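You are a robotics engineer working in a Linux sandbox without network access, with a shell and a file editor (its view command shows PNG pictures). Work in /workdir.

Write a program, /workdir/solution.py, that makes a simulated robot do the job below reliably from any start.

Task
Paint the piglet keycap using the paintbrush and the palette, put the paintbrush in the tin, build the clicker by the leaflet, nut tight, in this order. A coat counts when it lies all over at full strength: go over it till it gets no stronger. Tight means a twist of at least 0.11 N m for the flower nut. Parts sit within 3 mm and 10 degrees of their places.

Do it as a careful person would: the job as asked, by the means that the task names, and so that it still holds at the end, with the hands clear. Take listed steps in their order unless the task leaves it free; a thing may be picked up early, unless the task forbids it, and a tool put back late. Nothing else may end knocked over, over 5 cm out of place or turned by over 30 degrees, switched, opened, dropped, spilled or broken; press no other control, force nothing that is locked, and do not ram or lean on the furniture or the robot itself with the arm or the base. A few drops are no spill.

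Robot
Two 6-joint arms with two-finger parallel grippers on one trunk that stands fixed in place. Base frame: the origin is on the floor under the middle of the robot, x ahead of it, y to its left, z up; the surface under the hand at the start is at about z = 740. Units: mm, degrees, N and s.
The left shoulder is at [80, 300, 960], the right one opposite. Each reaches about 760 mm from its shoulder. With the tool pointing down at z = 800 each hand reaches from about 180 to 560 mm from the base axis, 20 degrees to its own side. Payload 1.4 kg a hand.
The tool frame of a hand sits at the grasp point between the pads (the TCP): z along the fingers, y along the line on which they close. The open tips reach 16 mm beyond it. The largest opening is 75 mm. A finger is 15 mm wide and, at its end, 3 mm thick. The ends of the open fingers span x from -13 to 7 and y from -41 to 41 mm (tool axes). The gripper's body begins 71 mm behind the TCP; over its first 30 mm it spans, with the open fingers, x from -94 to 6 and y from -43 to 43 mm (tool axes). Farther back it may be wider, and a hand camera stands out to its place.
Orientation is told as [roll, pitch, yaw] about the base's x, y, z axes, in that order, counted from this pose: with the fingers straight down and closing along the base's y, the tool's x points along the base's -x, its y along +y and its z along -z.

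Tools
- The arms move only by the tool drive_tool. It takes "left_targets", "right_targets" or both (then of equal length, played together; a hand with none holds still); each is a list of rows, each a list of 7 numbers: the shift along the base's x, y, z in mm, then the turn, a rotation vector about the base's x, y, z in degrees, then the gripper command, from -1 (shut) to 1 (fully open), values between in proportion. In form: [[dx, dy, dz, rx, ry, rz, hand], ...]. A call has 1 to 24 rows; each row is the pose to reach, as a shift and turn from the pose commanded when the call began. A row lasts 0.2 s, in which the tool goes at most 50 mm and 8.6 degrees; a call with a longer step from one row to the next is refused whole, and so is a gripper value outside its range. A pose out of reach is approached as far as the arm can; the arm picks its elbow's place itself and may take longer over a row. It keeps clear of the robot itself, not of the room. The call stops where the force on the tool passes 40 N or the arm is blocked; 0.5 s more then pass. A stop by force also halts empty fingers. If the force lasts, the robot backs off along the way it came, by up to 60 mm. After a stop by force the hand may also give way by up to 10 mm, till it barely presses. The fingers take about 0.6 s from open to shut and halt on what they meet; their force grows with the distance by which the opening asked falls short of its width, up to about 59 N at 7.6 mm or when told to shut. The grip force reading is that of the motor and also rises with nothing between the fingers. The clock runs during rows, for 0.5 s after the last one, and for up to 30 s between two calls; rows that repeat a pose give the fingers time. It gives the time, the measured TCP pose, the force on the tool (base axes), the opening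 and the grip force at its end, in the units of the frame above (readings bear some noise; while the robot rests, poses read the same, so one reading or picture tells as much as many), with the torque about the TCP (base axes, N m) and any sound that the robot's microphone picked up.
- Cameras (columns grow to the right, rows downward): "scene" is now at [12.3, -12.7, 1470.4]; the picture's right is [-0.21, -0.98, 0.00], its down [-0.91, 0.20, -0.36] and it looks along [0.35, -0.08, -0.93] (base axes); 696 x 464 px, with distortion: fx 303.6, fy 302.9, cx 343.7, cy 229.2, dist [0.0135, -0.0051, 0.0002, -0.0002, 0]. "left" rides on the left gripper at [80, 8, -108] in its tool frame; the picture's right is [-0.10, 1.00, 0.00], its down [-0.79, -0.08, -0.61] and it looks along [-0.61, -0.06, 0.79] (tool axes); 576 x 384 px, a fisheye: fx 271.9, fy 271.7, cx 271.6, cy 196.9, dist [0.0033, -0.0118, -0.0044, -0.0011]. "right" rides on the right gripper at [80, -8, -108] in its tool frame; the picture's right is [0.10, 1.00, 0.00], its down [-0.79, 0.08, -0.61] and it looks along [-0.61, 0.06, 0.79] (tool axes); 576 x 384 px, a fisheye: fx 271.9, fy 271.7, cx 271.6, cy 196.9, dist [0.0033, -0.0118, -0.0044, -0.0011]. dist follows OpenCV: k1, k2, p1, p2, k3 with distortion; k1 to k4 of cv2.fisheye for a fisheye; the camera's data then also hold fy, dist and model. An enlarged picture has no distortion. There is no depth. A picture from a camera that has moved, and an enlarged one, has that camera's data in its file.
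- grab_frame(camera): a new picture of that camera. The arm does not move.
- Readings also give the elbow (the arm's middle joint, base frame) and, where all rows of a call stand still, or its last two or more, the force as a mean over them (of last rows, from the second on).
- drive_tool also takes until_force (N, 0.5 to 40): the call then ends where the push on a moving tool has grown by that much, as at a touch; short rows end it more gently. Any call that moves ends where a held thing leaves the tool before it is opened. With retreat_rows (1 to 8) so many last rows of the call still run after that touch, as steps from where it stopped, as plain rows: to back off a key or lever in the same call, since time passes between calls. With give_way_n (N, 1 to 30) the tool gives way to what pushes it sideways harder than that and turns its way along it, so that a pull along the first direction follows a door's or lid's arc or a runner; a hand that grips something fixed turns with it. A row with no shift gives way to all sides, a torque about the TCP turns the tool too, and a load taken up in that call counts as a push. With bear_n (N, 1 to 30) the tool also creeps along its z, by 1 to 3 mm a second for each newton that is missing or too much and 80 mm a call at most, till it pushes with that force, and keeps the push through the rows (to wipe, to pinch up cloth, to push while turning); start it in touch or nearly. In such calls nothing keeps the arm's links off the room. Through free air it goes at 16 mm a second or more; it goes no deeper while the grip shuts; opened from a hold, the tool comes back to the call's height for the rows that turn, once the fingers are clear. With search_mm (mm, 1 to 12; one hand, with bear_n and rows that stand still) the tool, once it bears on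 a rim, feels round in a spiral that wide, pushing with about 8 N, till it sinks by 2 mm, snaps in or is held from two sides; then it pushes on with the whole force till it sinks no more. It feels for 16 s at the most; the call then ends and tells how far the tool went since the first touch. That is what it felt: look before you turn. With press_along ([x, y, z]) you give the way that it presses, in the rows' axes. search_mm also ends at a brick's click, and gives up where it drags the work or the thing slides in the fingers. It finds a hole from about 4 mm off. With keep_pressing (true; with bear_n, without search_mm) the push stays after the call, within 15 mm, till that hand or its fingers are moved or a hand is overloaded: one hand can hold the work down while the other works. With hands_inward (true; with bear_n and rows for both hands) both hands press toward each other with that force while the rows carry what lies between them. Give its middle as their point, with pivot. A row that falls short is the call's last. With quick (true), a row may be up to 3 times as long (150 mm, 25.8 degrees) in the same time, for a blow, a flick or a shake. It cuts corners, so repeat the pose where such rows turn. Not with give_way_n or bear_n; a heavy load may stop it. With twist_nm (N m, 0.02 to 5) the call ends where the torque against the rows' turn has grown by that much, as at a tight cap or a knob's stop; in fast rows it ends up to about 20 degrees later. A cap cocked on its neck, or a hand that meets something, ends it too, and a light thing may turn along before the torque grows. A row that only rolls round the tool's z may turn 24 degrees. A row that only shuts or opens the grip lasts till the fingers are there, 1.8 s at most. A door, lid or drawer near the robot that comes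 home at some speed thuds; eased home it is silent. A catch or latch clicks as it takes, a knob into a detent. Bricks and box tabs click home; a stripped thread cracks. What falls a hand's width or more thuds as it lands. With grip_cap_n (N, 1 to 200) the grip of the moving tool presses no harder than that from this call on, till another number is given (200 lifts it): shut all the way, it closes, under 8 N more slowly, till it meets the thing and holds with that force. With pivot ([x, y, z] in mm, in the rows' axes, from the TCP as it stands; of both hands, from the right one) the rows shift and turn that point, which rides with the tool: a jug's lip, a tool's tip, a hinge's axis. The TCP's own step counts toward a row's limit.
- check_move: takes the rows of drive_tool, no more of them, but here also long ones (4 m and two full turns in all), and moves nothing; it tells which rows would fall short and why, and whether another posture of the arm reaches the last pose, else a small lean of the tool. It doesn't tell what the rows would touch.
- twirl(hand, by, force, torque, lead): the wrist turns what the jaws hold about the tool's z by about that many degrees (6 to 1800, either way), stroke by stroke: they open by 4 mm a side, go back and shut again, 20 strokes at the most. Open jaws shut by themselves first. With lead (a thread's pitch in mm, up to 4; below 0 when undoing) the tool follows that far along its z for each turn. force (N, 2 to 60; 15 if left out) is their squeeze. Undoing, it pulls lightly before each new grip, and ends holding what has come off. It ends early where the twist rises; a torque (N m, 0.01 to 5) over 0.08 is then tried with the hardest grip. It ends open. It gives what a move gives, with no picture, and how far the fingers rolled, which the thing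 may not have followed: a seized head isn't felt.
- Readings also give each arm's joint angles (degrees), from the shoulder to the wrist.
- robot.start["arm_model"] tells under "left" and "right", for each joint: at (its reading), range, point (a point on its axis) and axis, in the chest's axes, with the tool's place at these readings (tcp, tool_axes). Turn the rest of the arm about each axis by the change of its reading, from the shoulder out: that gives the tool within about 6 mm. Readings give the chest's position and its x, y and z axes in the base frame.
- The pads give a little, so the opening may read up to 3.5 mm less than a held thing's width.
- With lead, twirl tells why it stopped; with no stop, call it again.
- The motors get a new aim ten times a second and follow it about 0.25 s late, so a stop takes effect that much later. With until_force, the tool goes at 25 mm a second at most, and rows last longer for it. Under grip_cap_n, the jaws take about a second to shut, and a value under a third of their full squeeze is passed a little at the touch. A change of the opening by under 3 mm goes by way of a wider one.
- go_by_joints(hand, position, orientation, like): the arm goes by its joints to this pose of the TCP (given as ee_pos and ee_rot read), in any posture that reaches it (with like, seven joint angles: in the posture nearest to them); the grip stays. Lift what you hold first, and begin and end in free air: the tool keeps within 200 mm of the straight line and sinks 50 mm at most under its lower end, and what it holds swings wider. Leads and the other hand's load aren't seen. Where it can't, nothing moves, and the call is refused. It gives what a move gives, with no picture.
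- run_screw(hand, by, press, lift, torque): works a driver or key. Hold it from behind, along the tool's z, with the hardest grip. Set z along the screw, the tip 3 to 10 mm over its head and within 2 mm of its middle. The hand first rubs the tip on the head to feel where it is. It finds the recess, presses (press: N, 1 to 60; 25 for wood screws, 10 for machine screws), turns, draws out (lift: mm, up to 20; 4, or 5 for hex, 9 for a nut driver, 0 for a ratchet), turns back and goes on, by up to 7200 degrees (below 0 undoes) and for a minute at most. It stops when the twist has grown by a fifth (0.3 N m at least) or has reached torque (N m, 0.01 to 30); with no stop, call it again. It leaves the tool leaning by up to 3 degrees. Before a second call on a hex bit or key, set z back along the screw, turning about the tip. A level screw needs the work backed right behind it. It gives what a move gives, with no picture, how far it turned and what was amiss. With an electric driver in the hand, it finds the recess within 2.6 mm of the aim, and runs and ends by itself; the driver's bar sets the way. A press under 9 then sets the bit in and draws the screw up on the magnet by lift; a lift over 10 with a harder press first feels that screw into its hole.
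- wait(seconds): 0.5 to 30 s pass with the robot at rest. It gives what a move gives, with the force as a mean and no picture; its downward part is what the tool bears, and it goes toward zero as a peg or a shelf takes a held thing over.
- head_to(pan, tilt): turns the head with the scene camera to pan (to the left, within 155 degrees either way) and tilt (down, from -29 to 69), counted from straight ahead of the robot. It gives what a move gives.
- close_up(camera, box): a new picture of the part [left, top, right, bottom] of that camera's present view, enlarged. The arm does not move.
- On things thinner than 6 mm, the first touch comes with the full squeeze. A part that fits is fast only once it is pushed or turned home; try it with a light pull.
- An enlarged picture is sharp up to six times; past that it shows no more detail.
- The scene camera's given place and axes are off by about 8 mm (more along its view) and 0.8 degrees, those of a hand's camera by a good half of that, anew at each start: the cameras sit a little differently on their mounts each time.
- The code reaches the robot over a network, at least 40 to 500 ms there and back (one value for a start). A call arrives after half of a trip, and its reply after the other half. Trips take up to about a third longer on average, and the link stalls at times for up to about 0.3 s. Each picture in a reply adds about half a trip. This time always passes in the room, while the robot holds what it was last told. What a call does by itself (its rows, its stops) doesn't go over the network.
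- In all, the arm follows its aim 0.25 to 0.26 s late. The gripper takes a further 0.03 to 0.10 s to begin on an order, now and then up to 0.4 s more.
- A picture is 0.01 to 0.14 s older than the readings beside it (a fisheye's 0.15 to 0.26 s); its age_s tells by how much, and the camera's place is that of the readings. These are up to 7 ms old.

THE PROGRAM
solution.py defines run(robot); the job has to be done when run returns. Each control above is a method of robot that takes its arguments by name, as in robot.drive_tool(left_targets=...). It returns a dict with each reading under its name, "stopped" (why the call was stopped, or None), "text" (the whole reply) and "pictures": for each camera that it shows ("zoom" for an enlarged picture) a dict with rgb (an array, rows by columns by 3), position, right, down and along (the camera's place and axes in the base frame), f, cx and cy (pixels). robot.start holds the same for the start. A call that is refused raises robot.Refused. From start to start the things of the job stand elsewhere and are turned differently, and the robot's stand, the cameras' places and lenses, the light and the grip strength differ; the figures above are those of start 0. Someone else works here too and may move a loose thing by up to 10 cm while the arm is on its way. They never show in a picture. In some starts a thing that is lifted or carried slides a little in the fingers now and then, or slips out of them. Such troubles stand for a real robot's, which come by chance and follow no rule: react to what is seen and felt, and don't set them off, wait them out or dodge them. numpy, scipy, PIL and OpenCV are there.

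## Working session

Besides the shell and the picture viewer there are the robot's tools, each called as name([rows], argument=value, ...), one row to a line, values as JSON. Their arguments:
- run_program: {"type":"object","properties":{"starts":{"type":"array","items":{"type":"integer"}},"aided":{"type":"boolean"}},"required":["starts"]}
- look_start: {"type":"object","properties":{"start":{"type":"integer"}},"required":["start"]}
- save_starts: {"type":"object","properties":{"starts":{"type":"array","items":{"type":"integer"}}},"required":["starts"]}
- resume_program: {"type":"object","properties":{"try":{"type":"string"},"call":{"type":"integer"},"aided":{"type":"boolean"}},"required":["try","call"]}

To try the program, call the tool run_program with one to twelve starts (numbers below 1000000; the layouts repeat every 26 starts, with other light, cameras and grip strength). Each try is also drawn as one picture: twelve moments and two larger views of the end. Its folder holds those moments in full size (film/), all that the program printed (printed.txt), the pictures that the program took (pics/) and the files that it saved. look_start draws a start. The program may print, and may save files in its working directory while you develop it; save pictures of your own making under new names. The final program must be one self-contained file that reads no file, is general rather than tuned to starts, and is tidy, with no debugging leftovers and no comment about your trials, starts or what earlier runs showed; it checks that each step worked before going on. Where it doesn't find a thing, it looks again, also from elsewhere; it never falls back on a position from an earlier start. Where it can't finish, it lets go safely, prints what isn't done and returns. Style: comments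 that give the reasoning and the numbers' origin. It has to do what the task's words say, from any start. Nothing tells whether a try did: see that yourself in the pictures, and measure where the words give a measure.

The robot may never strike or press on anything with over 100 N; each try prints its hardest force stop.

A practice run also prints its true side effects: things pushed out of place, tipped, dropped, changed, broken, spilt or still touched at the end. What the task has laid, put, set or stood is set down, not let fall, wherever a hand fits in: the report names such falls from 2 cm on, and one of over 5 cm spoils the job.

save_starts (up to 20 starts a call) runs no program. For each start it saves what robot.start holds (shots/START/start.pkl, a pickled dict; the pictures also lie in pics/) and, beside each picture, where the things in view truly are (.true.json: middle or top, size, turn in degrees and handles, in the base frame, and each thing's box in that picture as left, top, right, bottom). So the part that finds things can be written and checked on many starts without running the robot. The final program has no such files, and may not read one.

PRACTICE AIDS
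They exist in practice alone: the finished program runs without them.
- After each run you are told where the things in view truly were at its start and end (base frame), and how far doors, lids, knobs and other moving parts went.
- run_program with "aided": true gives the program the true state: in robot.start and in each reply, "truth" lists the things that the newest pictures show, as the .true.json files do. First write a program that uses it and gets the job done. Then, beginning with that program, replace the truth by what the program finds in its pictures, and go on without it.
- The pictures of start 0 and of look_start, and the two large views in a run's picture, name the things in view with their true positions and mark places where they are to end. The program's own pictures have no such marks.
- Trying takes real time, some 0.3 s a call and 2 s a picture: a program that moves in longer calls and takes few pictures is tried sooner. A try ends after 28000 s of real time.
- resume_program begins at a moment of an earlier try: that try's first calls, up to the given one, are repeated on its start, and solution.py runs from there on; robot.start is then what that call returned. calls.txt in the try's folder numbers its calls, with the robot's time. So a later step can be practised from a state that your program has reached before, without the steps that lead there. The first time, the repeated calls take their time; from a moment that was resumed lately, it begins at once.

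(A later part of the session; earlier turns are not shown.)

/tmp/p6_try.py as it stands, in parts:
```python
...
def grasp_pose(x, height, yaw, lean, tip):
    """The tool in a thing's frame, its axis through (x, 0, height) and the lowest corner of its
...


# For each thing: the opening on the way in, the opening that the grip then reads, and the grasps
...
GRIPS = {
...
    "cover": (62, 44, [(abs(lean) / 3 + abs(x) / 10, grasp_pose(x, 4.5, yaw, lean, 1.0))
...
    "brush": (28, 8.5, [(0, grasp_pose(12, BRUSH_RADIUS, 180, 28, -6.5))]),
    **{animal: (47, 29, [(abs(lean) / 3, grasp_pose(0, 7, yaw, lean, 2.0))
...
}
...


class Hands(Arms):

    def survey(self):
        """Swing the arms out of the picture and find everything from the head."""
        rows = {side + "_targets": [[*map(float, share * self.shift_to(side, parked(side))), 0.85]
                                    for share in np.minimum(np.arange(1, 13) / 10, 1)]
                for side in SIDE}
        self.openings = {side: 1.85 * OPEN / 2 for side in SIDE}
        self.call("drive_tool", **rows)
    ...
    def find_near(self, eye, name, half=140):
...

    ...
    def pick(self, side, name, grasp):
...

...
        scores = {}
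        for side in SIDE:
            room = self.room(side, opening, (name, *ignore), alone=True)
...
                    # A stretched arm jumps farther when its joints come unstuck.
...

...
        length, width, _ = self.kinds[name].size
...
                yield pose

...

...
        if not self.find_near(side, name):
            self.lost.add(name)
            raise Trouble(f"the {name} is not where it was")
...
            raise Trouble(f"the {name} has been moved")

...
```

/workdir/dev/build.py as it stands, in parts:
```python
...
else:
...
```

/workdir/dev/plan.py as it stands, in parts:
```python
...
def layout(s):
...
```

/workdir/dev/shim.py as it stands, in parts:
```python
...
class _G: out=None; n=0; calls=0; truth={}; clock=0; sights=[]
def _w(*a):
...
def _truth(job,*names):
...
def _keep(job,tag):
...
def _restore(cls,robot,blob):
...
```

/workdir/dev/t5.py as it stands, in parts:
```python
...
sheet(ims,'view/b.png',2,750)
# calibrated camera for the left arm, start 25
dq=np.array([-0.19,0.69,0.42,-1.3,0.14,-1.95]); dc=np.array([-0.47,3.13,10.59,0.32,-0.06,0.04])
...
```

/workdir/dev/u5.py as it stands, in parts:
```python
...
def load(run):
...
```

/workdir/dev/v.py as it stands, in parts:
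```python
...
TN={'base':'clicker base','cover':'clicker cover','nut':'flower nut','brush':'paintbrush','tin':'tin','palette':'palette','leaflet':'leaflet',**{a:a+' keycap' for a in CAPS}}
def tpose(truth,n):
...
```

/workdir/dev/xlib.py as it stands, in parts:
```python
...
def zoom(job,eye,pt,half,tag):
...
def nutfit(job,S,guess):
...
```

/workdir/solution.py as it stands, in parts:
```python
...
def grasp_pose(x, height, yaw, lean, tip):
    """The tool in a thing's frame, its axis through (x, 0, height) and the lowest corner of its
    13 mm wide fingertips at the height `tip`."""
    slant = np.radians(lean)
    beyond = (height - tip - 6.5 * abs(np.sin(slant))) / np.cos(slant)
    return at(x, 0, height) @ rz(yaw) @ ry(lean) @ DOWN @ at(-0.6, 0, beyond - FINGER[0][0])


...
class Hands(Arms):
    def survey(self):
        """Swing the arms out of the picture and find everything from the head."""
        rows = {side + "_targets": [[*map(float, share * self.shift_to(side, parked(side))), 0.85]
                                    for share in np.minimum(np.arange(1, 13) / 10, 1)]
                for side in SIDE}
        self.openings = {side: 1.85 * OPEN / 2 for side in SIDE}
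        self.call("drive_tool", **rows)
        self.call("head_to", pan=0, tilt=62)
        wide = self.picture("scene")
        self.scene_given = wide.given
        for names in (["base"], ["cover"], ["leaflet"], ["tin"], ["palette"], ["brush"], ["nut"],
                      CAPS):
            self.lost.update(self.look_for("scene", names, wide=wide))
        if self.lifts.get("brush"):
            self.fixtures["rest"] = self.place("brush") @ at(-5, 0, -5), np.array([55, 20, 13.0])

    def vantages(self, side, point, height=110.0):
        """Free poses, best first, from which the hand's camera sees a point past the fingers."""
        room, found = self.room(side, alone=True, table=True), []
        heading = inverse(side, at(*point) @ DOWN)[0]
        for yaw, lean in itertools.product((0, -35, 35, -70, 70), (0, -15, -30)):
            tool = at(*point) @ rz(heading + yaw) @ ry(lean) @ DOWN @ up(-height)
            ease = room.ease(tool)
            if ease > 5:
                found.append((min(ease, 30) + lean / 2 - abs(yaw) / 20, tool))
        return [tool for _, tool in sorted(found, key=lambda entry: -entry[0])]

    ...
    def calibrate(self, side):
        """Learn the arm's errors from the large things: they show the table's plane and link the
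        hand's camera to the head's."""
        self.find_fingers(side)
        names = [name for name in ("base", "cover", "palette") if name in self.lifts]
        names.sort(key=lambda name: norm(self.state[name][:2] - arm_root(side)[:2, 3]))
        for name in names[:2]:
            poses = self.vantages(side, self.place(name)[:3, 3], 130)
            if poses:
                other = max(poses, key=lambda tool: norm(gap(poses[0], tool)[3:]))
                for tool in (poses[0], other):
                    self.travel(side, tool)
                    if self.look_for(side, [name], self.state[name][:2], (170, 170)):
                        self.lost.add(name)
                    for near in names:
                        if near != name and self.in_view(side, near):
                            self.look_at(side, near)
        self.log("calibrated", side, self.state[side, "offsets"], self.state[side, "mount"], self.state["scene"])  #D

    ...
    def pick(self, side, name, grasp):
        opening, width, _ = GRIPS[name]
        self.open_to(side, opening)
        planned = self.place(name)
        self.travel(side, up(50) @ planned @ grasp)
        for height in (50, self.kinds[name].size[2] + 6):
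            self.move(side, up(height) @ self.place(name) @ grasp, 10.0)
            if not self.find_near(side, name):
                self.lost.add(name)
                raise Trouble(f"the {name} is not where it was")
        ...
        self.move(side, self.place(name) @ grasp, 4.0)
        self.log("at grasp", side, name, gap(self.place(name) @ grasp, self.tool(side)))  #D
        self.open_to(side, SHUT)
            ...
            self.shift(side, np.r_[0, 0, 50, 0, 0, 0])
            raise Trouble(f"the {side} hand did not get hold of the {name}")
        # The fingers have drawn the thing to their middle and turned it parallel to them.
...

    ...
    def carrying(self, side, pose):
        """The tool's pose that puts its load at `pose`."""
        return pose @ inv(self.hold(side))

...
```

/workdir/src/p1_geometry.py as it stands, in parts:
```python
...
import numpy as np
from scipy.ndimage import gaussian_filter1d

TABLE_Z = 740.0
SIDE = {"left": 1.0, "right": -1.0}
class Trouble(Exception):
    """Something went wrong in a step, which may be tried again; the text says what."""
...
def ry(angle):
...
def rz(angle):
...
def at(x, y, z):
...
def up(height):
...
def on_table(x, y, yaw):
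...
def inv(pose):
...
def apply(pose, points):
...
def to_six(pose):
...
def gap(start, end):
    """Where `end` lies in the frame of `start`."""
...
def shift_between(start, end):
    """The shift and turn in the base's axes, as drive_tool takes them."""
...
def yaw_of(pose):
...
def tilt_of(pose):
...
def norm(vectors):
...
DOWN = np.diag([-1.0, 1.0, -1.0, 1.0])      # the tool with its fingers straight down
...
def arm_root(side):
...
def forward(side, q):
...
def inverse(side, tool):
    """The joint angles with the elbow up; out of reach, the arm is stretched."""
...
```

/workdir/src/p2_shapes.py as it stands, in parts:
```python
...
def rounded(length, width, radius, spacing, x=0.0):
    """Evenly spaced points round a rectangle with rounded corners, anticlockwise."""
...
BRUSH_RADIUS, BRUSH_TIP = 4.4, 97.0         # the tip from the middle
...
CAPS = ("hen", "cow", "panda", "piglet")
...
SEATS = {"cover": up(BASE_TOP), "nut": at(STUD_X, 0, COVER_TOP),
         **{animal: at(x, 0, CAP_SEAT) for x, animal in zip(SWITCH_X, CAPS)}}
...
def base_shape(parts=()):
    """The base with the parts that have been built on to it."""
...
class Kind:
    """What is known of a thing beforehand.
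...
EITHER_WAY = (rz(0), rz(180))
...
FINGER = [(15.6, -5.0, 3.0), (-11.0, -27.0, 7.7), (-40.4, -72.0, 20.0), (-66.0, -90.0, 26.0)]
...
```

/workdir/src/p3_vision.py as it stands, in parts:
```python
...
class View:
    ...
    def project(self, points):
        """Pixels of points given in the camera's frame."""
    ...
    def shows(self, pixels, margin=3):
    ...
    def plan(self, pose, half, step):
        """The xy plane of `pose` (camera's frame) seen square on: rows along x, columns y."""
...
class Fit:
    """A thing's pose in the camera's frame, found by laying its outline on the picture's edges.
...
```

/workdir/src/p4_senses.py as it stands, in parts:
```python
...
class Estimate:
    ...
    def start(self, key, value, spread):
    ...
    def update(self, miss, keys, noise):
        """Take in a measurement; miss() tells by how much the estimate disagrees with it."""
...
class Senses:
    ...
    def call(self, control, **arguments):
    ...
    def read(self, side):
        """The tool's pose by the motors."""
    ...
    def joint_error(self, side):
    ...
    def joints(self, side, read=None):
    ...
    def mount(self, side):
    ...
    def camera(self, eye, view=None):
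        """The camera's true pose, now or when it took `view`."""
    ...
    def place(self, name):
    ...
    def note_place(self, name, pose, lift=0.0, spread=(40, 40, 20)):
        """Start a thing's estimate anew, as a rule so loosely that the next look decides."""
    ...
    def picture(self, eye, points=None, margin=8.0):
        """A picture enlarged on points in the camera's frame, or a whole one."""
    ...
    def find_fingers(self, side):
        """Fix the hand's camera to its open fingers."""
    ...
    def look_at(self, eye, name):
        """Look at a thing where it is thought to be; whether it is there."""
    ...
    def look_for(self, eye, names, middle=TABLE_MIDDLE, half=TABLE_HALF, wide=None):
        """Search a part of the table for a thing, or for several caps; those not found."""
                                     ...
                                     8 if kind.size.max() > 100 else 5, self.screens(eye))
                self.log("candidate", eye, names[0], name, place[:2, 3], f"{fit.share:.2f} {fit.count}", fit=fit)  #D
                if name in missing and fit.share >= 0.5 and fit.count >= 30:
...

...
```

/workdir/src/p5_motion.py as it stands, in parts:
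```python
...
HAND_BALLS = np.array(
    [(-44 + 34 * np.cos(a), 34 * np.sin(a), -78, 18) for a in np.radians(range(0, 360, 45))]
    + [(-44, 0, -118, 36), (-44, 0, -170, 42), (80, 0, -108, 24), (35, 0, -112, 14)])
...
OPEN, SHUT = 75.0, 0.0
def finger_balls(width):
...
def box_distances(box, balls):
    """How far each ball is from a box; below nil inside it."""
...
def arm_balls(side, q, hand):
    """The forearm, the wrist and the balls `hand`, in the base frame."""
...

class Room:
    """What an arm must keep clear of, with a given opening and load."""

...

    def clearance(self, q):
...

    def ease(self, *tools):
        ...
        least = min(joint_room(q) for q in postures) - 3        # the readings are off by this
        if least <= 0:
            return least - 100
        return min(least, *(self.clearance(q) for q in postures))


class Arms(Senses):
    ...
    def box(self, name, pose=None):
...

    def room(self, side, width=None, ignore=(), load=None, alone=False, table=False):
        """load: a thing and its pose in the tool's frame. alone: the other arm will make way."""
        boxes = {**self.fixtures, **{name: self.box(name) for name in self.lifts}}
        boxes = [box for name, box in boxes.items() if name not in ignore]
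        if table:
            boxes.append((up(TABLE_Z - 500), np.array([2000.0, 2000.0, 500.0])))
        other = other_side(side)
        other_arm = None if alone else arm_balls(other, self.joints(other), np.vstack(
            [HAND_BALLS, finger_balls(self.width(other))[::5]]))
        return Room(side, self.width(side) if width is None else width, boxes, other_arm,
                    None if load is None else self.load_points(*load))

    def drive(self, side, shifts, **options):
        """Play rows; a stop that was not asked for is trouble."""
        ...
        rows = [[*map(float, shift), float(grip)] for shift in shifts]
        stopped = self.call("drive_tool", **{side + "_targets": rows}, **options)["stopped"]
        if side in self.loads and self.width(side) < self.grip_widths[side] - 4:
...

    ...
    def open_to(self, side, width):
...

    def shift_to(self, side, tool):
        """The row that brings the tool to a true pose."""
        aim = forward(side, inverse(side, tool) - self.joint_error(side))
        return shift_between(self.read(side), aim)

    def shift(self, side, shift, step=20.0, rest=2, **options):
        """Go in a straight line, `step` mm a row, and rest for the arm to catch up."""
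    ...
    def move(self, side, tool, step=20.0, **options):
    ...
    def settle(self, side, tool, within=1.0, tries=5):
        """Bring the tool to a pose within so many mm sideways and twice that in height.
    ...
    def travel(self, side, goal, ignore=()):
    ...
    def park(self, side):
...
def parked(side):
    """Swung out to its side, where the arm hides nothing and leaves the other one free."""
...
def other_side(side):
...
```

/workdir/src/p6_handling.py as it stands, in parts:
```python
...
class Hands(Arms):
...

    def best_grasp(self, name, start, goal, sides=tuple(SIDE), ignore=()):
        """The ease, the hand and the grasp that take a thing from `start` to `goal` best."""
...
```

```bash
cd /workdir
python3 - <<'E'
p='src/p6_handling.py'; s=open(p).read()
old=s[s.index("# For each thing: the opening on the way in"):s.index("class Hands(Arms):")]
new='''# For each thing: the opening on the way in, the opening that the grip then reads, and the grasps
# with their drawbacks in mm of ease. Leaning the tool adds reach.
LEANS = (0, -15, 15, -30, 30)
GRIPS = {
    "base": (68, 48, [(abs(lean) / 5 + abs(x) / 10, grasp_pose(x, 10, yaw, lean, 4.0))
                      for x in (0, -35, 35) for yaw in (0, 180) for lean in LEANS]),
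    "cover": (62, 44, [(abs(lean) / 3 + abs(x) / 10, grasp_pose(x, 4.5, yaw, lean, 1.0))
                       for x in (17, -21, 55, -59) for yaw in (0, 180) for lean in LEANS]),
    # At these yaws one finger meets a lobe of the nut and the other one two.
    "nut": (46, 25.5, [(abs(lean) / 2, grasp_pose(0, 9, yaw, lean, 3.0))
                       for yaw in range(18, 360, 36) for lean in LEANS]),
    "brush": (28, 8.5, [(0, grasp_pose(12, BRUSH_RADIUS, 180, 28, -6.5))]),
    **{animal: (47, 29, [(abs(lean) / 3, grasp_pose(0, 7, yaw, lean, 2.0))
                         for yaw in (0, 90, 180, 270) for lean in LEANS]) for animal in CAPS},
}
HOPELESS = -100.0       # scores below this mean that a pose cannot be taken up


'''
s=s.replace(old,new)
s=s[:s.index("    def best_grasp")]
s+='''    def grasp_scores(self, name, pose, ignore=(), grasps=None):
        """How well each hand can hold a thing at `pose` in each way; only the possible ones."""
        opening, _, usual = GRIPS[name]
        scores = {}
        for side in SIDE:
            room = self.room(side, opening, (name, *ignore), alone=True)
            for drawback, grasp in grasps or usual:
                ease = room.ease(pose @ grasp, up(45) @ pose @ grasp)
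                if ease > 0:
                    # A stretched arm jumps farther when its joints come unstuck.
                    stretch = max(0, 90 - inverse(side, pose @ grasp)[2]) / 5
                    scores[side, grasp.tobytes()] = min(ease, 15) - drawback - stretch
        return scores

    def free_spots(self, name, near, yaws, margin):
        """Places on the table, nearest to `near` first, with `margin` round the thing."""
        boxes = [box for other, box in self.obstacles().items() if other != name]
        length, width, _ = self.kinds[name].size
        outline = np.vstack([rounded(length, width, 1, 15), (0, 0, 0)]) + (0, 0, 5)
        grid = np.mgrid[230:560:20, -300:460:20].reshape(2, -1).T
        for (x, y), yaw in itertools.product(grid[norm(grid - near).argsort()], yaws):
            pose = on_table(x, y, yaw)
            points = apply(pose, outline)
            balls = np.c_[points, np.full(len(points), margin)]
            if (all(box_distances(box, balls).min() > 0 for box in boxes)
                    and self.table_top.find_simplex(points[:, :2]).min() >= 0):
                yield pose

    def holder(self, name):
        return next((side for side, load in self.loads.items() if load[0] == name), None)

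    def confirm(self, side, name):
        """Look at a thing with a hand's camera before acting on its place."""
        before = self.place(name)
        if not self.find_near(side, name):
            self.lost.add(name)
            raise Trouble(f"the {name} is not where it was")
        if norm(gap(before, self.place(name))) > 15:
            raise Trouble(f"the {name} has been moved")

    def fetch(self, name, wanted):
        """Take a thing by one of the grasps that are scored in `wanted`; the hand.

        Where none of them fits as the thing lies, it is first laid elsewhere.
        """
        here = self.grasp_scores(name, self.place(name))
        score, side, grasp = best_shared(here, wanted)
        if score < -5:
            best = (score + 4, None)
            spots = self.free_spots(name, (370, 130), range(0, 360, 30), 25)
            for spot in itertools.islice(spots, 0, 150):
                there = self.grasp_scores(name, spot, grasps=[
                    entry for entry in GRIPS[name][2]
                    if any((side, entry[1].tobytes()) in {**here, **wanted} for side in SIDE)])
        self.park(other_side(side))
        self.pick(side, name, grasp)
        return side
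'''
open('/tmp/p6_try.py','w').write(s)
E
echo ok
```

```text
ok
```

```bash
cd /workdir; python3 - <<'E'
p='src/p5_motion.py'; s=open(p).read()
s=s.replace('''        if least <= 0:
            return least - 100
        return min(least, *(self.clearance(q) for q in postures))''','''        return least if least <= 0 else min(least, *(self.clearance(q) for q in postures))''')
s=s.replace('''    def room(self, side, width=None, ignore=(), load=None, alone=False, table=False):
        """load: a thing and its pose in the tool's frame. alone: the other arm will make way."""
        boxes = {**self.fixtures, **{name: self.box(name) for name in self.lifts}}
        boxes = [box for name, box in boxes.items() if name not in ignore]
''','''    def boxes(self, ignore=()):
        boxes = {**self.fixtures, **{name: self.box(name) for name in self.lifts}}
        return [box for name, box in boxes.items() if name not in ignore]

    def room(self, side, width=None, ignore=(), load=None, alone=False, table=False):
        """load: a thing and its pose in the tool's frame. alone: the other arm will make way."""
        boxes = self.boxes(ignore)
''')
s=s.replace('''    def shift_to(self, side, tool):
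        """The row that brings the tool to a true pose."""
        aim = forward(side, inverse(side, tool) - self.joint_error(side))
        return shift_between(self.read(side), aim)
''','''    def aim(self, side, tool):
        """What the motors read when the tool truly has this pose."""
        return forward(side, inverse(side, tool) - self.joint_error(side))

    def shift_to(self, side, tool):
        return shift_between(self.read(side), self.aim(side, tool))

    def trace(self, side, tools, **options):
        """Go through poses, a row each, from the first one, which is where the tool was sent."""
        start, *aims = (self.aim(side, tool) for tool in tools)
        return self.drive(side, [shift_between(start, aim) for aim in aims], **options)

    def rise(self, side, height, step=12.0):
        self.shift(side, np.r_[0, 0, height, 0, 0, 0], step)
''')
open(p,'w').write(s)
p='src/p1_geometry.py'; s=open(p).read()
s=s.replace("from scipy.ndimage import gaussian_filter1d\n","from scipy.ndimage import gaussian_filter1d\nfrom scipy.spatial import Delaunay\n")
open(p,'w').write(s)
E
cat > src/p6_handling.py <<'E'


# ---------------------------------------------------------------------------------------------
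# Finding, picking up and setting down
# ---------------------------------------------------------------------------------------------

def grasp_pose(x, height, yaw, lean, tip):
    """The tool in a thing's frame, its axis through (x, 0, height) and the lowest corner of its
    13 mm wide fingertips at the height `tip`."""
    slant = np.radians(lean)
    beyond = (height - tip - 6.5 * abs(np.sin(slant))) / np.cos(slant)
    return at(x, 0, height) @ rz(yaw) @ ry(lean) @ DOWN @ at(-0.6, 0, beyond - FINGER[0][0])


def grasps(xs, height, yaws, tip):
    """Grasps with their drawbacks in mm of ease. Leaning the tool adds reach."""
    return {(x, height, yaw, lean, tip): abs(lean) / 5 + abs(x) / 20
            for x in xs for yaw in yaws for lean in (0, -15, 15, -30, 30)}


# The brush is held like a pen, with its tip in the hand's picture. On its rest the fingers
# can reach round it.
PEN_GRASPS = {(12, BRUSH_RADIUS, 180, 28, -6.5): 0, (12, BRUSH_RADIUS, 180, 28, 0.8): 4}

# For each thing: the opening on the way in, its width in the grip, and the ways to grasp it.
GRIPS = {
    "base": (68, 48, grasps((0, -35, 35), 10, (0, 180), 4.0)),
    "cover": (62, 44, grasps((17, -21, 55, -59), 4.5, (0, 180), 1.0)),
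    # At these yaws one finger meets one lobe of the nut and the other finger two.
    "nut": (46, 25.5, grasps((0,), 9, range(0, 360, 36), 3.0)),
    "brush": (28, 8.5, {**grasps((0,), BRUSH_RADIUS, (0, 180), 0.8), **PEN_GRASPS}),
    **{animal: (47, 29, grasps((0,), 7, (0, 90, 180, 270), 2.0)) for animal in CAPS},
}
RELAY_COST = 12.0       # the ease that is worth laying a thing down and taking it anew


def best_shared(first, second):
    """The highest sum of two scores for the same hand and grasp, and these."""
    return max(((first[key] + second[key], key) for key in first if key in second),
               default=(-np.inf, None))


class Hands(Arms):

    def survey(self):
        """Swing the arms out of the picture and find everything from the head."""
        rows = {side + "_targets": [[*map(float, share * self.shift_to(side, parked(side))), 0.85]
                                    for share in np.minimum(np.arange(1, 13) / 10, 1)]
                for side in SIDE}
        self.openings = {side: 1.85 * OPEN / 2 for side in SIDE}
        self.call("drive_tool", **rows)
        self.call("head_to", pan=0, tilt=62)
        wide = self.picture("scene")
        self.scene_given = wide.given
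        for names in (["base"], ["cover"], ["leaflet"], ["tin"], ["palette"], ["brush"], ["nut"],
                      CAPS):
            self.lost.update(self.look_for("scene", names, wide=wide))
        if self.lifts.get("brush"):
            self.fixtures["rest"] = self.place("brush") @ at(-5, 0, -5), np.array([55, 20, 13.0])
        # Whatever lies between the things is table.
        self.table_top = np.vstack([apply(self.place(name), self.kinds[name].corners())[:, :2]
                                    for name in self.lifts])

    def vantages(self, side, point, height=110.0):
        """Free poses, best first, from which the hand's camera sees a point past the fingers."""
        room, found = self.room(side, alone=True, table=True), []
        heading = inverse(side, at(*point) @ DOWN)[0]
        for yaw, lean in itertools.product((0, -35, 35, -70, 70), (0, -15, -30)):
            tool = at(*point) @ rz(heading + yaw) @ ry(lean) @ DOWN @ up(-height)
            ease = room.ease(tool)
            if ease > 5:
                found.append((min(ease, 30) + lean / 2 - abs(yaw) / 20, tool))
        return [tool for _, tool in sorted(found, key=lambda entry: -entry[0])]

    def calibrate(self, side):
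        """Learn the arm's errors from the large things: they show the table's plane and link the
        hand's camera to the head's."""
        self.find_fingers(side)
        names = [name for name in ("base", "cover", "palette") if name in self.lifts]
        names.sort(key=lambda name: norm(self.state[name][:2] - arm_root(side)[:2, 3]))
        for name in names[:2]:
            poses = self.vantages(side, self.place(name)[:3, 3], 130)
            if poses:
                other = max(poses, key=lambda tool: norm(gap(poses[0], tool)[3:]))
                for tool in (poses[0], other):
                    self.travel(side, tool)
                    if self.look_for(side, [name], self.state[name][:2], (170, 170)):
                        self.lost.add(name)
                    for near in names:
                        if near != name and self.in_view(side, near):
                            self.look_at(side, near)
        self.park(side)
        self.log("calibrated", side, self.state[side, "offsets"], self.state[side, "mount"], self.state["scene"])  #D

    def in_view(self, eye, name):
        corners = apply(inv(self.camera(eye)) @ self.place(name), self.kinds[name].corners())
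        return self.lenses[eye].shows(self.lenses[eye].project(corners)).mean() > 0.7

    def locate(self, name):
        """If a thing is lost, search for it from the head, and then from either hand."""
        if name not in self.lost:
            return
        for side in SIDE:
            self.park(side)
        missing = self.look_for("scene", [name])
        for y, x in itertools.product((120, -120, 340, -340), (310, 480)):
            side = "left" if y > 0 else "right"
            for tool in self.vantages(side, (x, y, TABLE_Z), 130)[:1] if missing else ():
                self.park(other_side(side))
                self.travel(side, tool)
                missing = self.look_for(side, [name], np.array([x, y]), (170, 170))
        if missing:
            raise Trouble(f"the {name} is nowhere to be seen")
        self.lost.remove(name)

    def confirm(self, side, name):
        """Look at a thing with a hand's camera before acting on its place."""
        before = self.place(name)
        if not self.look_at(side, name) and self.look_for(side, [name], before[:2, 3], (140, 140)):
            self.lost.add(name)
            raise Trouble(f"the {name} is not where it was")
        if norm(gap(before, self.place(name))) > 15:
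            raise Trouble(f"the {name} has been moved")

    def pick(self, side, name, how):
        opening, width, _ = GRIPS[name]
        grasp = grasp_pose(*how)
        self.open_to(side, opening)
        self.approach(side, up(50) @ self.place(name) @ grasp)
        for height in (50, self.kinds[name].size[2] + 6):
            self.move(side, up(height) @ self.place(name) @ grasp, 10.0)
            self.confirm(side, name)
        self.settle(side, up(height) @ self.place(name) @ grasp, 1.2)
        self.move(side, self.place(name) @ grasp, 4.0)
        self.log("at grasp", side, name, how, gap(self.place(name) @ grasp, self.tool(side)))  #D
        self.open_to(side, SHUT)
        if abs(self.width(side) - width + 0.7) > 3:
            self.open_to(side, opening)
            raise Trouble(f"the {side} hand did not get hold of the {name}")
        # The fingers have drawn the thing to their middle and turned it parallel to them.
        hold = inv(self.tool(side)) @ self.place(name)
        hold[1, 3], hold[:3, :3] = 0, inv(grasp)[:3, :3]
        self.loads[side] = name, inv(self.mount(side)) @ hold
        self.grip_widths[side] = self.width(side)
        del self.lifts[name]
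        self.rise(side, 35, 8.0)
        self.look_in_hand(side)

    def approach(self, side, tool, ignore=()):
        """Travel, after sending the other arm away if it is near."""
        other = other_side(side)
        if norm(self.tool(other)[:2, 3] - tool[:2, 3]) < 350:
            self.park(other)
        self.travel(side, tool, ignore)

    def look_in_hand(self, side):
        """Measure how the load sits in the fingers, where it may have slid or turned."""
        name, guess = self.loads[side]
        kind, screens = self.kinds[name], self.screens(side, False)
        view = self.picture(side, apply(guess, kind.corners()), 14)
        fit = Fit(view, kind.shape, guess, (2, 2, 2, 3, 3, 3), 3, screens)
        if fit.share < 0.6:
            turns = kind.others if name == "nut" else [ry(angle) for angle in (0, -12, 12)]
            fit = max([fit] + [Fit(view, kind.shape, guess @ at(x, 0, 0) @ turned,
                                   (6, 2, 6, 3, 10, 10), 5, screens)
                               for x in (0, -6, 6) for turned in turns], key=lambda fit: fit.share)
        self.log("in hand", side, name, f"{fit.share:.2f} {fit.count}", gap(guess, fit.pose), np.sqrt(np.diag(fit.covariance)), to_six(inv(DOWN) @ self.mount(side) @ fit.pose), fit=fit)  #D
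        if fit.share >= 0.5:
            self.loads[side] = name, fit.pose
        return fit.share >= 0.5

    def holder(self, name):
        return next((side for side, load in self.loads.items() if load[0] == name), None)

    def carrying(self, side, pose):
        """The tool's pose that puts its load at `pose`."""
        return pose @ inv(self.hold(side))

    def load_pose(self, side):
        return self.tool(side) @ self.hold(side)

    def carrying_ease(self, side, poses, ignore=()):
        room = self.room(side, GRIPS[self.loads[side][0]][0], ignore, alone=True)
        return room.ease(*(self.carrying(side, pose) for pose in poses))

    def put_down(self, side, pose, ignore=()):
        name, _ = self.loads[side]
        self.approach(side, self.carrying(side, up(15) @ pose), ignore)
        self.look_in_hand(side)
        self.settle(side, self.carrying(side, up(15) @ pose), 3)
        self.move(side, self.carrying(side, up(-1) @ pose), 4.0)
        self.note_place(name, self.load_pose(side), 0.0, (1.5, 1.5, 3))
        del self.loads[side]
        self.open_to(side, GRIPS[name][0])
        self.rise(side, 35)
        self.confirm(side, name)

    def put_aside(self, side):
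        name, _ = self.loads[side]
        here = self.load_pose(side)
        for spot in self.free_spots(name, here[:2, 3], yaw_of(here) + np.r_[0, -45, 45], 25):
            if self.carrying_ease(side, (spot, up(45) @ spot)) > 3:
                return self.put_down(side, spot)
        raise Trouble(f"there is no room to lay the {name} down")

    def free_spots(self, name, near, yaws, margin):
        """Places on the table, nearest to `near` first, with `margin` round the thing."""
        boxes, table = self.boxes((name,)), Delaunay(self.table_top)
        length, width, _ = self.kinds[name].size
        outline = np.vstack([rounded(length, width, 1, 15), (0, 0, 0)]) + (0, 0, 5)
        grid = np.mgrid[240:560:20, -360:460:20].reshape(2, -1).T
        for (x, y), yaw in itertools.product(grid[norm(grid - near).argsort()], yaws):
            points = apply(on_table(x, y, yaw), outline)
            balls = np.c_[points, np.full(len(points), margin)]
            if (all(box_distances(box, balls).min() > 0 for box in boxes)
                    and table.find_simplex(points[:, :2]).min() >= 0):
                yield on_table(x, y, yaw)

    def grasp_scores(self, name, pose, keys=None, ignore=()):
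        """For each hand and grasp that can hold a thing at `pose`: how well."""
        opening, _, drawbacks = GRIPS[name]
        rooms = {side: self.room(side, opening, (name, *ignore), alone=True) for side in SIDE}
        scores = {}
        for side, how in itertools.product(SIDE, drawbacks) if keys is None else keys:
            tool = pose @ grasp_pose(*how)
            if pose[2, 3] + how[4] < TABLE_Z:
                continue
            ease = rooms[side].ease(tool, up(45) @ tool)
            if ease > 0:
                # A stretched arm jumps farther when its joints come unstuck.
                stretch = max(0, 90 - inverse(side, tool)[2]) / 5
                scores[side, how] = min(ease, 15) - drawbacks.get(how, 0) - stretch
        return scores

    def relay_spot(self, name, here, wanted):
        """Where a thing is best laid so that it can be taken as wanted: score, spot and grasp."""
        keys = [key for scores in (here, wanted) for key in sorted(scores, key=scores.get)[-6:]]
        best = (-np.inf, None, None)
        spots = self.free_spots(name, self.state[name][:2], range(0, 360, 30), 25)
        for spot in itertools.islice(spots, 1500):
            there = {key: min(score - 5, 0)
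                     for key, score in self.grasp_scores(name, spot, keys).items()}
            (first, key), (second, _) = best_shared(here, there), best_shared(there, wanted)
            if first + second > best[0]:
                best = first + second, spot, key
            if best[0] > max(here.values()) + max(wanted.values()) - 3:
                break
        return best

    def fetch(self, name, wanted):
        """Take a thing by one of the hands and grasps that are scored in `wanted`; the hand.

        If none of them suits the way it lies, it is first laid elsewhere.
        """
        self.locate(name)
        here = self.grasp_scores(name, self.place(name))
        here.update(self.grasp_scores(name, self.place(name), wanted))
        here = {key: score for key, score in here.items() if key[0] not in self.loads}
        if not here or not wanted:
            raise Trouble(f"the {name} or its place is out of reach")
        score, key = best_shared(here, wanted)
        if score < max(here.values()) + max(wanted.values()) - RELAY_COST:
            other, spot, first = self.relay_spot(name, here, wanted)
            self.log("relay", name, score, other, None if spot is None else to_six(spot), first)  #D
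            if other - RELAY_COST > score:
                self.pick(first[0], name, first[1])
                self.put_down(first[0], spot)
                _, key = best_shared(self.grasp_scores(name, self.place(name), wanted), wanted)
        if key is None:
            raise Trouble(f"no grasp takes the {name} to its place")
        self.pick(key[0], name, key[1])
        return key[0]
E
cat > src/p8_building.py <<'E'


# ---------------------------------------------------------------------------------------------
# Building the clicker. The left hand, on whose side the parts lie, does it.
# ---------------------------------------------------------------------------------------------

BUILDER = "left"
NUT_GRIP = (0, 9, 0, 0, 6.5)    # high on the nut, so that the fingertips never rub on the cover
NUT_OPENING = 42.0


def clicker_kind(parts):
    return Kind(base_shape(parts), (215, 48, 48), [(211, 44, 0, ["yellow", "wood", "green"])],
                range(0, 180, 4), EITHER_WAY)


class Builder(Hands):

    def __init__(self, robot):
        super().__init__(robot)
        self.parts = []         # what is on the base

    def add_part(self, name):
        self.parts.append(name)
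        self.kinds["base"] = clicker_kind(self.parts)

    def seat_scores(self, name, base):
        """The grasps with which a part can be put on the base, fingers clear of its neighbours."""
        hows = [how for how in GRIPS[name][2] if how[2] % 180 == 0]
        if name != "nut":
            return self.grasp_scores(name, base @ SEATS[name], [(BUILDER, how) for how in hows],
                                     ("base",))
        # The nut may go on turned any way.
        turned = self.grasp_scores(name, base @ SEATS[name], [(BUILDER, how) for how in
                                                              GRIPS[name][2]], ("base",))
        return {(BUILDER, (*how[:2], other[2], *how[3:])): score
                for (_, how), score in sorted(turned.items(), key=lambda item: item[1])
                for other in GRIPS[name][2]}

    def nut_sweep(self, base):
        """The widest turn of the tool about the stud that is free: its first and last yaw."""
        room = self.room(BUILDER, NUT_OPENING, ("base", "nut"), alone=True)
        stud = at(*apply(base, SEATS["nut"][:3, 3]))
        yaws = inverse(BUILDER, stud @ DOWN)[0] + np.arange(100, -101, -10)
        free = [room.ease(stud @ rz(yaw) @ grasp_pose(*NUT_GRIP)) > 6 for yaw in yaws]
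        runs = [[yaw for yaw, _ in run] for is_free, run in
                itertools.groupby(zip(yaws, free), key=lambda pair: pair[1]) if is_free]
        run = max(runs, key=len, default=[0])
        spare = max(0, run[0] - run[-1] - 160) / 2      # 160 degrees fill one call
        return run[0] - spare, run[-1] + spare

    def site_score(self, base):
        first, last = self.nut_sweep(base)
        score = (first - last - 80) / 5
        for name in ("hen", "piglet", "cover"):
            if score > -20:
                score = min(score, max(self.seat_scores(name, base).values(), default=-np.inf))
        return score

    def site_base(self):
        """Move the base if the hand has too little room or reach to build on it where it is."""
        self.locate("base")
        best = (self.site_score(self.place("base")) + 4, None, None)
        here = self.grasp_scores("base", self.place("base"))
        spots = self.free_spots("base", (360, 90), range(0, 360, 15), 20)
        for spot in itertools.islice(spots, 600):
            if best[0] >= 11:
                break
            score = self.site_score(spot)
            if score > best[0]:
                _, key = best_shared(here, self.grasp_scores("base", spot, here))
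                if key:
                    best = score, spot, key
        self.log("site", best[0], None if best[1] is None else to_six(best[1]), best[2])  #D
        if best[2]:
            _, spot, (side, how) = best
            self.pick(side, "base", how)
            self.put_down(side, spot)

    def seat(self, name, height):
        """A part's place on the base, raised to `height` above the base's underside."""
        return self.place("base") @ up(height - SEATS[name][2, 3]) @ SEATS[name]

    def hover(self, name, height, spin=0.0):
        """Hold a part over its seat, having looked past it at the base from either side."""
        def tool(aside, rise):
            seat = self.seat(name, height + rise)
            return self.carrying(BUILDER, seat @ at(0, aside, 0) @ rz(spin))

        room = self.room(BUILDER, None, ("base",), alone=True)
        for aside in (45, -45) if name == "cover" else (0,):
            if room.ease(tool(aside, 14)) > 0:
                self.approach(BUILDER, tool(aside, 14), ("base",) if self.tool(BUILDER)[2, 3] > 9999 else ())
                self.confirm(BUILDER, "base")
        self.move(BUILDER, tool(0, 7))
        self.look_in_hand(BUILDER)
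        if name != "cover":
            self.confirm(BUILDER, "base")
        self.settle(BUILDER, tool(0, 0), 0.6)
        return tool
E
cat > dev/x20b.py <<'E'
def experiment(robot):
    job=_restore(Builder,robot,BLOB); S='left'; job.parts=[]; job.add_part('cover'); job.add_part('nut'); job.loads.pop(S,None)
    job.table_top=np.vstack([apply(job.place(n),job.kinds[n].corners())[:,:2] for n in job.lifts])
    job.note_place('base',on_table(406.5,29,175.5),0,(2,2,1))
    def tr(): 
        T=_G.truth; _w('STATE nut-base',(T['flower nut']['yaw']-T['clicker base']['yaw'])%360,'base',T['clicker base']['yaw'],T['clicker base']['centre'],T['clicker base']['tilt'],T['flower nut']['foot_top_z'],'z',job.tool(S)[2,3],'tilt',tilt_of(job.tool(S)@DOWN))
    N=at(321.5,35,767); G=grasp_pose(*NUT_GRIP); hi=35
    def T(y): return N@rz(y)@G
    def stroke(y0,y1,step,**k):
        st=job.trace(S,[T(y) for y in [*np.linspace(y0,y1,int(abs(y1-y0)/step)+2),y1]],**k); job.picture(S,apply(inv(job.camera(S)),[N[:3,3]]),40); tr(); return st
    def regrip():
        N[:3,3]=nutfit(job,S,N)[:3,3]; job.move(S,T(hi),4); job.open_to(S,0)
    def back():
        job.open_to(S,42); y=yaw_of(job.tool(S)@DOWN); job.move(S,T(y),4); stroke(y,hi,8)
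    for k in range(4):
        regrip(); st=stroke(hi,hi-160,8,bear_n=10,twist_nm=0.12); back()
        if st: break
    done=False
    for k in range(3):
        regrip()
        for i in range(5):
            if stroke(hi-32*i,hi-32*i-32,4,bear_n=25,twist_nm=0.3) or job.reading['left_ft_torque'][2]>0.33: done=True; break
        back()
        if done: break
    job.rise(S,45); job.confirm(S,'base'); _keep(job,'tight')
    n='hen'; job.fetch(n,job.seat_scores(n,job.place('base')))
    tool=job.hover(n,44)
    def rel(): job.picture(S,apply(job.loads[S][1],[(0,0,0)]),30); _w('REL',gap(job.seat(n,0),job.load_pose(S))); _truth(job,'base',n); _w(_G.truth['first switch stem']['now'])
    rel(); _keep(job,'hover'); zoom(job,S,(-78,0,38),35,'over')
    job.move(S,tool(0,-10),1.5); rel()
    for f in (5,10,15,20,30): job.drive(S,np.zeros((6,6)),bear_n=f); rel()
    zoom(job,S,(-78,0,38),35,'pressed')
    job.loads.pop(S); job.open_to(S,47); job.rise(S,30); zoom(job,S,(-78,0,38),35,'after'); _truth(job,'base',n)
E
cat dev/xlib.py dev/x20b.py > dev/x20.py; python3 dev/build.py dev/x20.py runs/033_start25/keep_s5.pkl
```

```text
1716 lines
```

resume_program(try="033_start25", call=224, aided=true)

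```text
start 25: the program ran to its end; ended at 398 s after 30 calls; force stops 0; side effects: none; picture: runs/036_start25/film.png
truly, at the start (base frame, mm): paintbrush middle [385.0, -336.0, 762.0], turned 28.0 degrees; piglet keycap middle [383.0, 106.0, 747.0], turned -23.0 degrees; palette middle [410.0, -93.0, 745.0], turned -26.0 degrees; tin top [267.0, -255.0, 744.0], turned -94.0 degrees; clicker base middle [306.0, 28.0, 759.0], turned -169.0 degrees; clicker cover middle [473.0, 226.0, 744.0], turned -80.0 degrees; flower nut middle [343.0, 368.0, 747.0], turned -42.0 degrees; hen keycap middle [350.0, 240.0, 747.0], turned 10.0 degrees; cow keycap middle [361.0, 183.0, 747.0], turned -88.0 degrees; panda keycap middle [299.0, 140.0, 747.0], turned 128.0 degrees; brush rest middle [387.0, -340.0, 752.0], turned -62.0 degrees; tin middle [267.0, -255.0, 749.0], turned -94.0 degrees; first switch stem middle [383.0, 42.0, 774.0], slid to -0.0 (shut 0.0, open 3.0); second switch stem middle [345.0, 35.0, 774.0], slid to -0.0 (shut 0.0, open 3.0); third switch stem middle [308.0, 28.0, 774.0], slid to -0.0 (shut 0.0, open 3.0); fourth switch stem middle [271.0, 21.0, 774.0], slid to -0.0 (shut 0.0, open 3.0)
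truly, at the end (base frame, mm): paintbrush middle [385.0, -336.0, 762.0], turned 28.0 degrees; piglet keycap middle [383.0, 106.0, 747.0], turned -23.0 degrees; palette middle [410.0, -93.0, 745.0], turned -26.0 degrees; tin top [267.0, -255.0, 744.0], turned -94.0 degrees; clicker base middle [403.0, 27.0, 759.0], turned 172.0 degrees; clicker cover middle [404.0, 27.0, 762.0], turned 172.0 degrees; flower nut middle [319.0, 38.0, 774.0], turned 176.0 degrees; hen keycap middle [264.0, 208.0, 747.0], turned -3.0 degrees; cow keycap middle [361.0, 183.0, 747.0], turned -88.0 degrees; panda keycap middle [299.0, 140.0, 747.0], turned 128.0 degrees; brush rest middle [387.0, -340.0, 752.0], turned -62.0 degrees; tin middle [267.0, -255.0, 749.0], turned -94.0 degrees; leaflet middle [635.0, -25.0, 873.0], turned -90.0 degrees
truly, parts that move: first switch stem slides from 0 (shut) to 3 (open) mm: -0 at the start, -0 to -0 on the way, -0 at the end; second switch stem slides from 0 (shut) to 3 (open) mm: -0 at the start, -0 to -0 on the way, -0 at the end; third switch stem slides from 0 (shut) to 3 (open) mm: -0 at the start, -0 to -0 on the way, -0 at the end; fourth switch stem slides from 0 (shut) to 3 (open) mm: -0 at the start, -0 to -0 on the way, -0 at the end
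t') or _real_run)(r)
    ~~~~~~~~~~~~~~~~~~~~~~~~~~~~~~~~~~~~~~~~~~^^^
  File "solution.py", line 1707, in experiment
    n='hen'; job.fetch(n,job.seat_scores(n,job.place('base')))
             ~~~~~~~~~^^^^^^^^^^^^^^^^^^^^^^^^^^^^^^^^^^^^^^^^
  File "solution.py", line 1417, in fetch
    self.pick(first[0], name, first[1])
    ~~~~~~~~~^^^^^^^^^^^^^^^^^^^^^^^^^^
  File "solution.py", line 1283, in pick
    self.confirm(side, name)
    ~~~~~~~~~~~~^^^^^^^^^^^^
  File "solution.py", line 1274, in confirm
    raise Trouble(f"the {name} has been moved")
<run_path>.Trouble: the hen has been moved
```

```bash
cd /workdir; cat runs/036*/log.txt | cut -c1-250 | grep -E -v "drive l .*\]  =>|route|joints allow a turn about the tool's z of: [^|]*$" | tail -100
```

```text
[1 358] start
[1 358] nutfit 0.77 [ 0.71 -0.45  0.14  0.12  0.02 35.62] [322.21  34.55 767.14   0.12   0.02  35.62] #1
[4 367]    > drive l 22 [-2.9, 1.4, -0.2, -1.2, 0.7, -160.0, -1.0] {'bear_n': 10, 'twist_nm': 0.12} => [321.3, 39.1, 789.5] [-0.9, 1.3, -99.0] F [0.0, -0.2, 1.5] T [0.06, -0.01, -0.06] w 24.20 56.20 stopped in row 19 (left hand): the torque grew by t
[4 367]    text: left joints allow a turn about the tool's z of: [70.0, -170.0] | stopped in row 19 (left hand): the torque grew by the amount asked; the commanded pose is now the measured one
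[5 367] STATE nut-base 14.00 base 177.00 [408.0, 34.0, 759.0] 0 [768.0, 782.0] z 788.77 tilt 1.15
[9 374] STATE nut-base 14.00 base 177.00 [408.0, 34.0, 759.0] 0 [767.0, 781.0] z 786.19 tilt 0.76
[10 374] nutfit 0.76 [-2.18  1.03 -0.73 -0.08  0.25 46.3 ] [320.03  35.59 766.41  -0.08   0.25  46.3 ] #2
[13 381]    > drive l 10 [-0.7, -0.5, 0.1, -0.2, 0.1, -32.0, -1.0] {'bear_n': 25, 'twist_nm': 0.3} => [319.2, 36.8, 790.4] [-0.1, 3.9, 19.6] F [1.2, -1.4, 0.9] T [0.02, 0.01, -0.05] w 24.30 55.70 stopped in row 7 (left hand): the torque grew by the a
[13 381]    text: left joints allow a turn about the tool's z of: [180.0, -60.0] | stopped in row 7 (left hand): the torque grew by the amount asked; the commanded pose is now the measured one
[14 381] STATE nut-base 4.00 base 172.00 [404.0, 27.0, 760.0] 0 [768.0, 782.0] z 789.51 tilt 3.55
[18 385] STATE nut-base 4.00 base 172.00 [403.0, 27.0, 759.0] 0 [767.0, 781.0] z 783.90 tilt 0.69
[20 387] not there left base 0.60 105 [2.96 2.86 1.77 0.29 0.35 1.1 ] #3
[22 387] candidate left base base [398.5  24. ] 0.62 117 #4
[22 387] see left base share 0.62 seen 0.30 chi 16 [-4.17 -5.79  0.5  -0.11  0.19  3.58] [0.42 0.32 0.93 0.72 0.76 0.17] #5
[22 387] KEEP tight call 22
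[22 387] relay hen -inf 21.09 [420. 200. 740.   0.   0.  60.] ('left', (0, 7, 270, 0, 2.0)) 
[26 395] see left hen share 0.76 seen 1.00 chi 2 [ 0.75 -1.73  0.82 -0.13  0.05 -0.09] [0.12 0.16 0.31 0.28 0.33 0.15] #6
[28 397] not there left hen 0.00 0 [0.71 0.58 0.44 0.18 0.2  0.34] #7
[30 397] candidate left hen hen [263.53 208.87] 0.62 175 #8
[30 397] see left hen share 0.62 seen 1.00 chi 20110 [84.64 36.83 -0.2   0.11  0.13 12.29] [0.3  0.38 0.47 0.29 0.31 0.25] #9
[30 397] Traceback (most recent call last):
  File "solution.py", line 1597, in run
    (globals().get('experiment') or _real_run)(r)
    ~~~~~~~~~~~~~~~~~~~~~~~~~~~~~~~~~~~~~~~~~~^^^
  File "solution.py", line 1707, in experiment
    n='hen'; job.fetch(n,job.seat_scores(n,job.place('base')))
             ~~~~~~~~~^^^^^^^^^^^^^^^^^^^^^^^^^^^^^^^^^^^^^^^^
  File "solution.py", line 1417, in fetch
    self.pick(first[0], name, first[1])
    ~~~~~~~~~^^^^^^^^^^^^^^^^^^^^^^^^^^
  File "solution.py", line 1283, in pick
    self.confirm(side, name)
    ~~~~~~~~~~~~^^^^^^^^^^^^
  File "solution.py", line 1274, in confirm
    raise Trouble(f"the {name} has been moved")
<run_path>.Trouble: the hen has been moved

[30 397] END real 35.72
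```

```bash
cd /workdir
python3 - <<'E'
p='src/p6_handling.py'; s=open(p).read()
s=s.replace('grasps((0, -35, 35), 10, (0, 180), 4.0)','grasps((0, -25, 25), 12, (0, 180), 7.0)')
open(p,'w').write(s)
p='src/p8_building.py'; s=open(p).read()
old=s[s.index("    def nut_sweep"):s.index("    def site_base")]
new='''    def nut_plan(self, base):
        """How the nut is best turned: a score, the tool's first and last yaw in a stroke, and
        the grasp by which the other hand steadies the base."""
        stud = at(*apply(base, SEATS["nut"][:3, 3]))
        yaws = inverse(BUILDER, stud @ DOWN)[0] + np.arange(100, -101, -10)
        room = self.room(BUILDER, NUT_OPENING, ("base", "nut"), alone=True)
        holds = self.grasp_scores("base", base, [(HELPER, how) for how in STEADYING])
        best = (-np.inf, 0, 0, None)
        for (_, how), score in holds.items():
            room.other_arm = whole_arm(HELPER, inverse(HELPER, base @ grasp_pose(*how)), 48)
            free = [room.ease(stud @ rz(yaw) @ grasp_pose(*NUT_GRIP)) > 6 for yaw in yaws]
            run = max(([yaw for yaw, _ in run] for is_free, run in itertools.groupby(
                zip(yaws, free), key=lambda pair: pair[1]) if is_free), key=len, default=[0])
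            sweep = min(run[0] - run[-1], 160)      # as much as one call can turn
            middle = (run[0] + run[-1]) / 2
            best = max(best, (min(score + 4, (sweep - 60) / 5), middle + sweep / 2,
                              middle - sweep / 2, how), key=lambda plan: plan[0])
        return best

    def site_score(self, base, least=-np.inf):
        """How well the whole clicker can be built at `base`, if better than `least`."""
        score = np.inf
        for name in ("hen", "piglet", "cover", "nut"):
            if score > least:
                score = min(score, self.nut_plan(base)[0] if name == "nut" else
                            max(self.seat_scores(name, base).values(), default=-np.inf))
        return score

'''
s=s.replace(old,new)
s=s.replace('BUILDER = "left"\n','BUILDER, HELPER = "left", "right"\n')
s=s.replace('NUT_OPENING = 42.0\n','''NUT_OPENING = 42.0
# The other hand takes the base at its far end and leans away from the stud.
STEADYING = [(-85, 12, yaw, lean * way, 6.0) for yaw, way in ((0, -1), (180, 1))
             for lean in (0, 15, 30)]
''')
open(p,'w').write(s)
p='src/p5_motion.py'; s=open(p).read()
s=s.replace('''class Room:''','''def whole_arm(side, q, width):
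    return arm_balls(side, q, np.vstack([HAND_BALLS, finger_balls(width)[::5]]))


class Room:''')
s=s.replace('''        other_arm = None if alone else arm_balls(other, self.joints(other), np.vstack(
            [HAND_BALLS, finger_balls(self.width(other))[::5]]))
''','''        other_arm = None if alone else whole_arm(other, self.joints(other), self.width(other))
''')
open(p,'w').write(s)
E
cat > dev/fake.py <<'E'
from v import *
from plan import layout
class FR:
    def __init__(s,n): s.start=pickle.load(open(f'/workdir/shots/{n}/start.pkl','rb'))
def fake(n,cls=None,empty=False):
    job=(cls or Builder)(FR(n)); job.log=lambda *a,**k:None; T=layout(n)
    for k in TN: job.note_place(k,tpose(T,k),17.6 if k=='brush' else 0)
    job.fixtures['rest']=job.place('brush')@at(-5,0,-5),np.array([55,20,13.])
    job.table_top=np.vstack([apply(job.place(k),job.kinds[k].corners())[:,:2] for k in job.lifts])
    if empty: job.lifts={}; del job.fixtures['rest']
    return job
E
cat > dev/w1.py <<'E'
from fake import *
job=fake(25,empty=True); t=time.time()
for x in (300,360,420):
  for y in (140,70,0,-70):
    print(x,y,' '.join(f'{max(job.site_score(on_table(x,y,a),-9),-9):3.0f}' for a in range(-180,180,15)),flush=True)
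print(time.time()-t); print(list(range(-180,180,15)))
E
python3 dev/w1.py
```

```text
Traceback (most recent call last):
  File "/workdir/dev/w1.py", line 2, in <module>
    job=fake(25,empty=True); t=time.time()
  File "/workdir/dev/fake.py", line 7, in fake
    for k in TN: job.note_place(k,tpose(T,k),17.6 if k=='brush' else 0)
                                  ~~~~~^^^^^
  File "/workdir/dev/v.py", line 8, in tpose
    t=truth[TN[n]]; T=on_table(*t['centre'][:2],t['yaw']+(90 if n in('brush','leaflet') else 0))
      ~~~~~^^^^^^^
KeyError: 'leaflet'
```

```bash
cd /workdir; python3 - <<'E'
import json,glob
for s in (0,25,3):
  for f in glob.glob(f'shots/{s}/pics/*.true.json'):
    d=json.load(open(f)); print(s,f,d.keys(),[t for t in d['things'] if 'leaf' in t['name']])
E
grep -n "leaflet" dev/*.py | head; python3 - <<'E'
import pickle,glob
for s in range(26):
    d=pickle.load(open(f'/workdir/shots/{s}/start.pkl','rb'))
    if s==0: print(d.keys())
E
```

```text
0 shots/0/pics/000_scene.true.json dict_keys(['time_s', 'things']) [{'name': 'leaflet', 'centre': [582.0, -49.0, 873.0], 'size': [420.0, 193.0, 265.0], 'yaw': -90.0, 'tilt': 0, 'foot_top_z': [740.0, 1005.0], 'box': [203, 19, 399, 179]}]
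0 shots/0/pics/000_right.true.json dict_keys(['time_s', 'things']) [{'name': 'leaflet', 'centre': [582.0, -49.0, 873.0], 'size': [420.0, 193.0, 265.0], 'yaw': -90.0, 'tilt': 0, 'foot_top_z': [740.0, 1005.0], 'box': [266, 188, 547, 451]}]
0 shots/0/pics/000_left.true.json dict_keys(['time_s', 'things']) [{'name': 'leaflet', 'centre': [582.0, -49.0, 873.0], 'size': [420.0, 193.0, 265.0], 'yaw': -90.0, 'tilt': 0, 'foot_top_z': [740.0, 1005.0], 'box': [-28, 183, 199, 451]}]
25 shots/25/pics/000_scene.true.json dict_keys(['time_s', 'things']) []
25 shots/25/pics/000_right.true.json dict_keys(['time_s', 'things']) []
25 shots/25/pics/000_left.true.json dict_keys(['time_s', 'things']) []
3 shots/3/pics/000_scene.true.json dict_keys(['time_s', 'things']) []
3 shots/3/pics/000_right.true.json dict_keys(['time_s', 'things']) []
3 shots/3/pics/000_left.true.json dict_keys(['time_s', 'things']) []
dev/e5.py:10:        if 'stem' in n or n in('leaflet','brush rest') or 'size' not in t: continue
dev/plan.py:19:            if n=='leaflet': pass
dev/tab.py:2:names=['clicker base','clicker cover','flower nut','piglet keycap','hen keycap','cow keycap','panda keycap','paintbrush','brush rest','palette','tin','leaflet']
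dev/v.py:6:TN={'base':'clicker base','cover':'clicker cover','nut':'flower nut','brush':'paintbrush','tin':'tin','palette':'palette','leaflet':'leaflet',**{a:a+' keycap' for a in CAPS}}
dev/v.py:8:    t=truth[TN[n]]; T=on_table(*t['centre'][:2],t['yaw']+(90 if n in('brush','leaflet') else 0))
dev/v.py:9:    return T@at(-96,0,0) if n=='leaflet' else T
dict_keys(['stopped', 'text', 'clock', 'left_ee_pos', 'left_ee_rot', 'left_force', 'left_ft_torque', 'left_grip_width', 'left_finger_force', 'left_joint angles', 'left_elbow', 'right_ee_pos', 'right_ee_rot', 'right_force', 'right_ft_torque', 'right_grip_width', 'right_finger_force', 'right_joint angles', 'right_elbow', 'chest position', 'chest axes', 'head pan, tilt', 'pictures', 'arm_model'])
```

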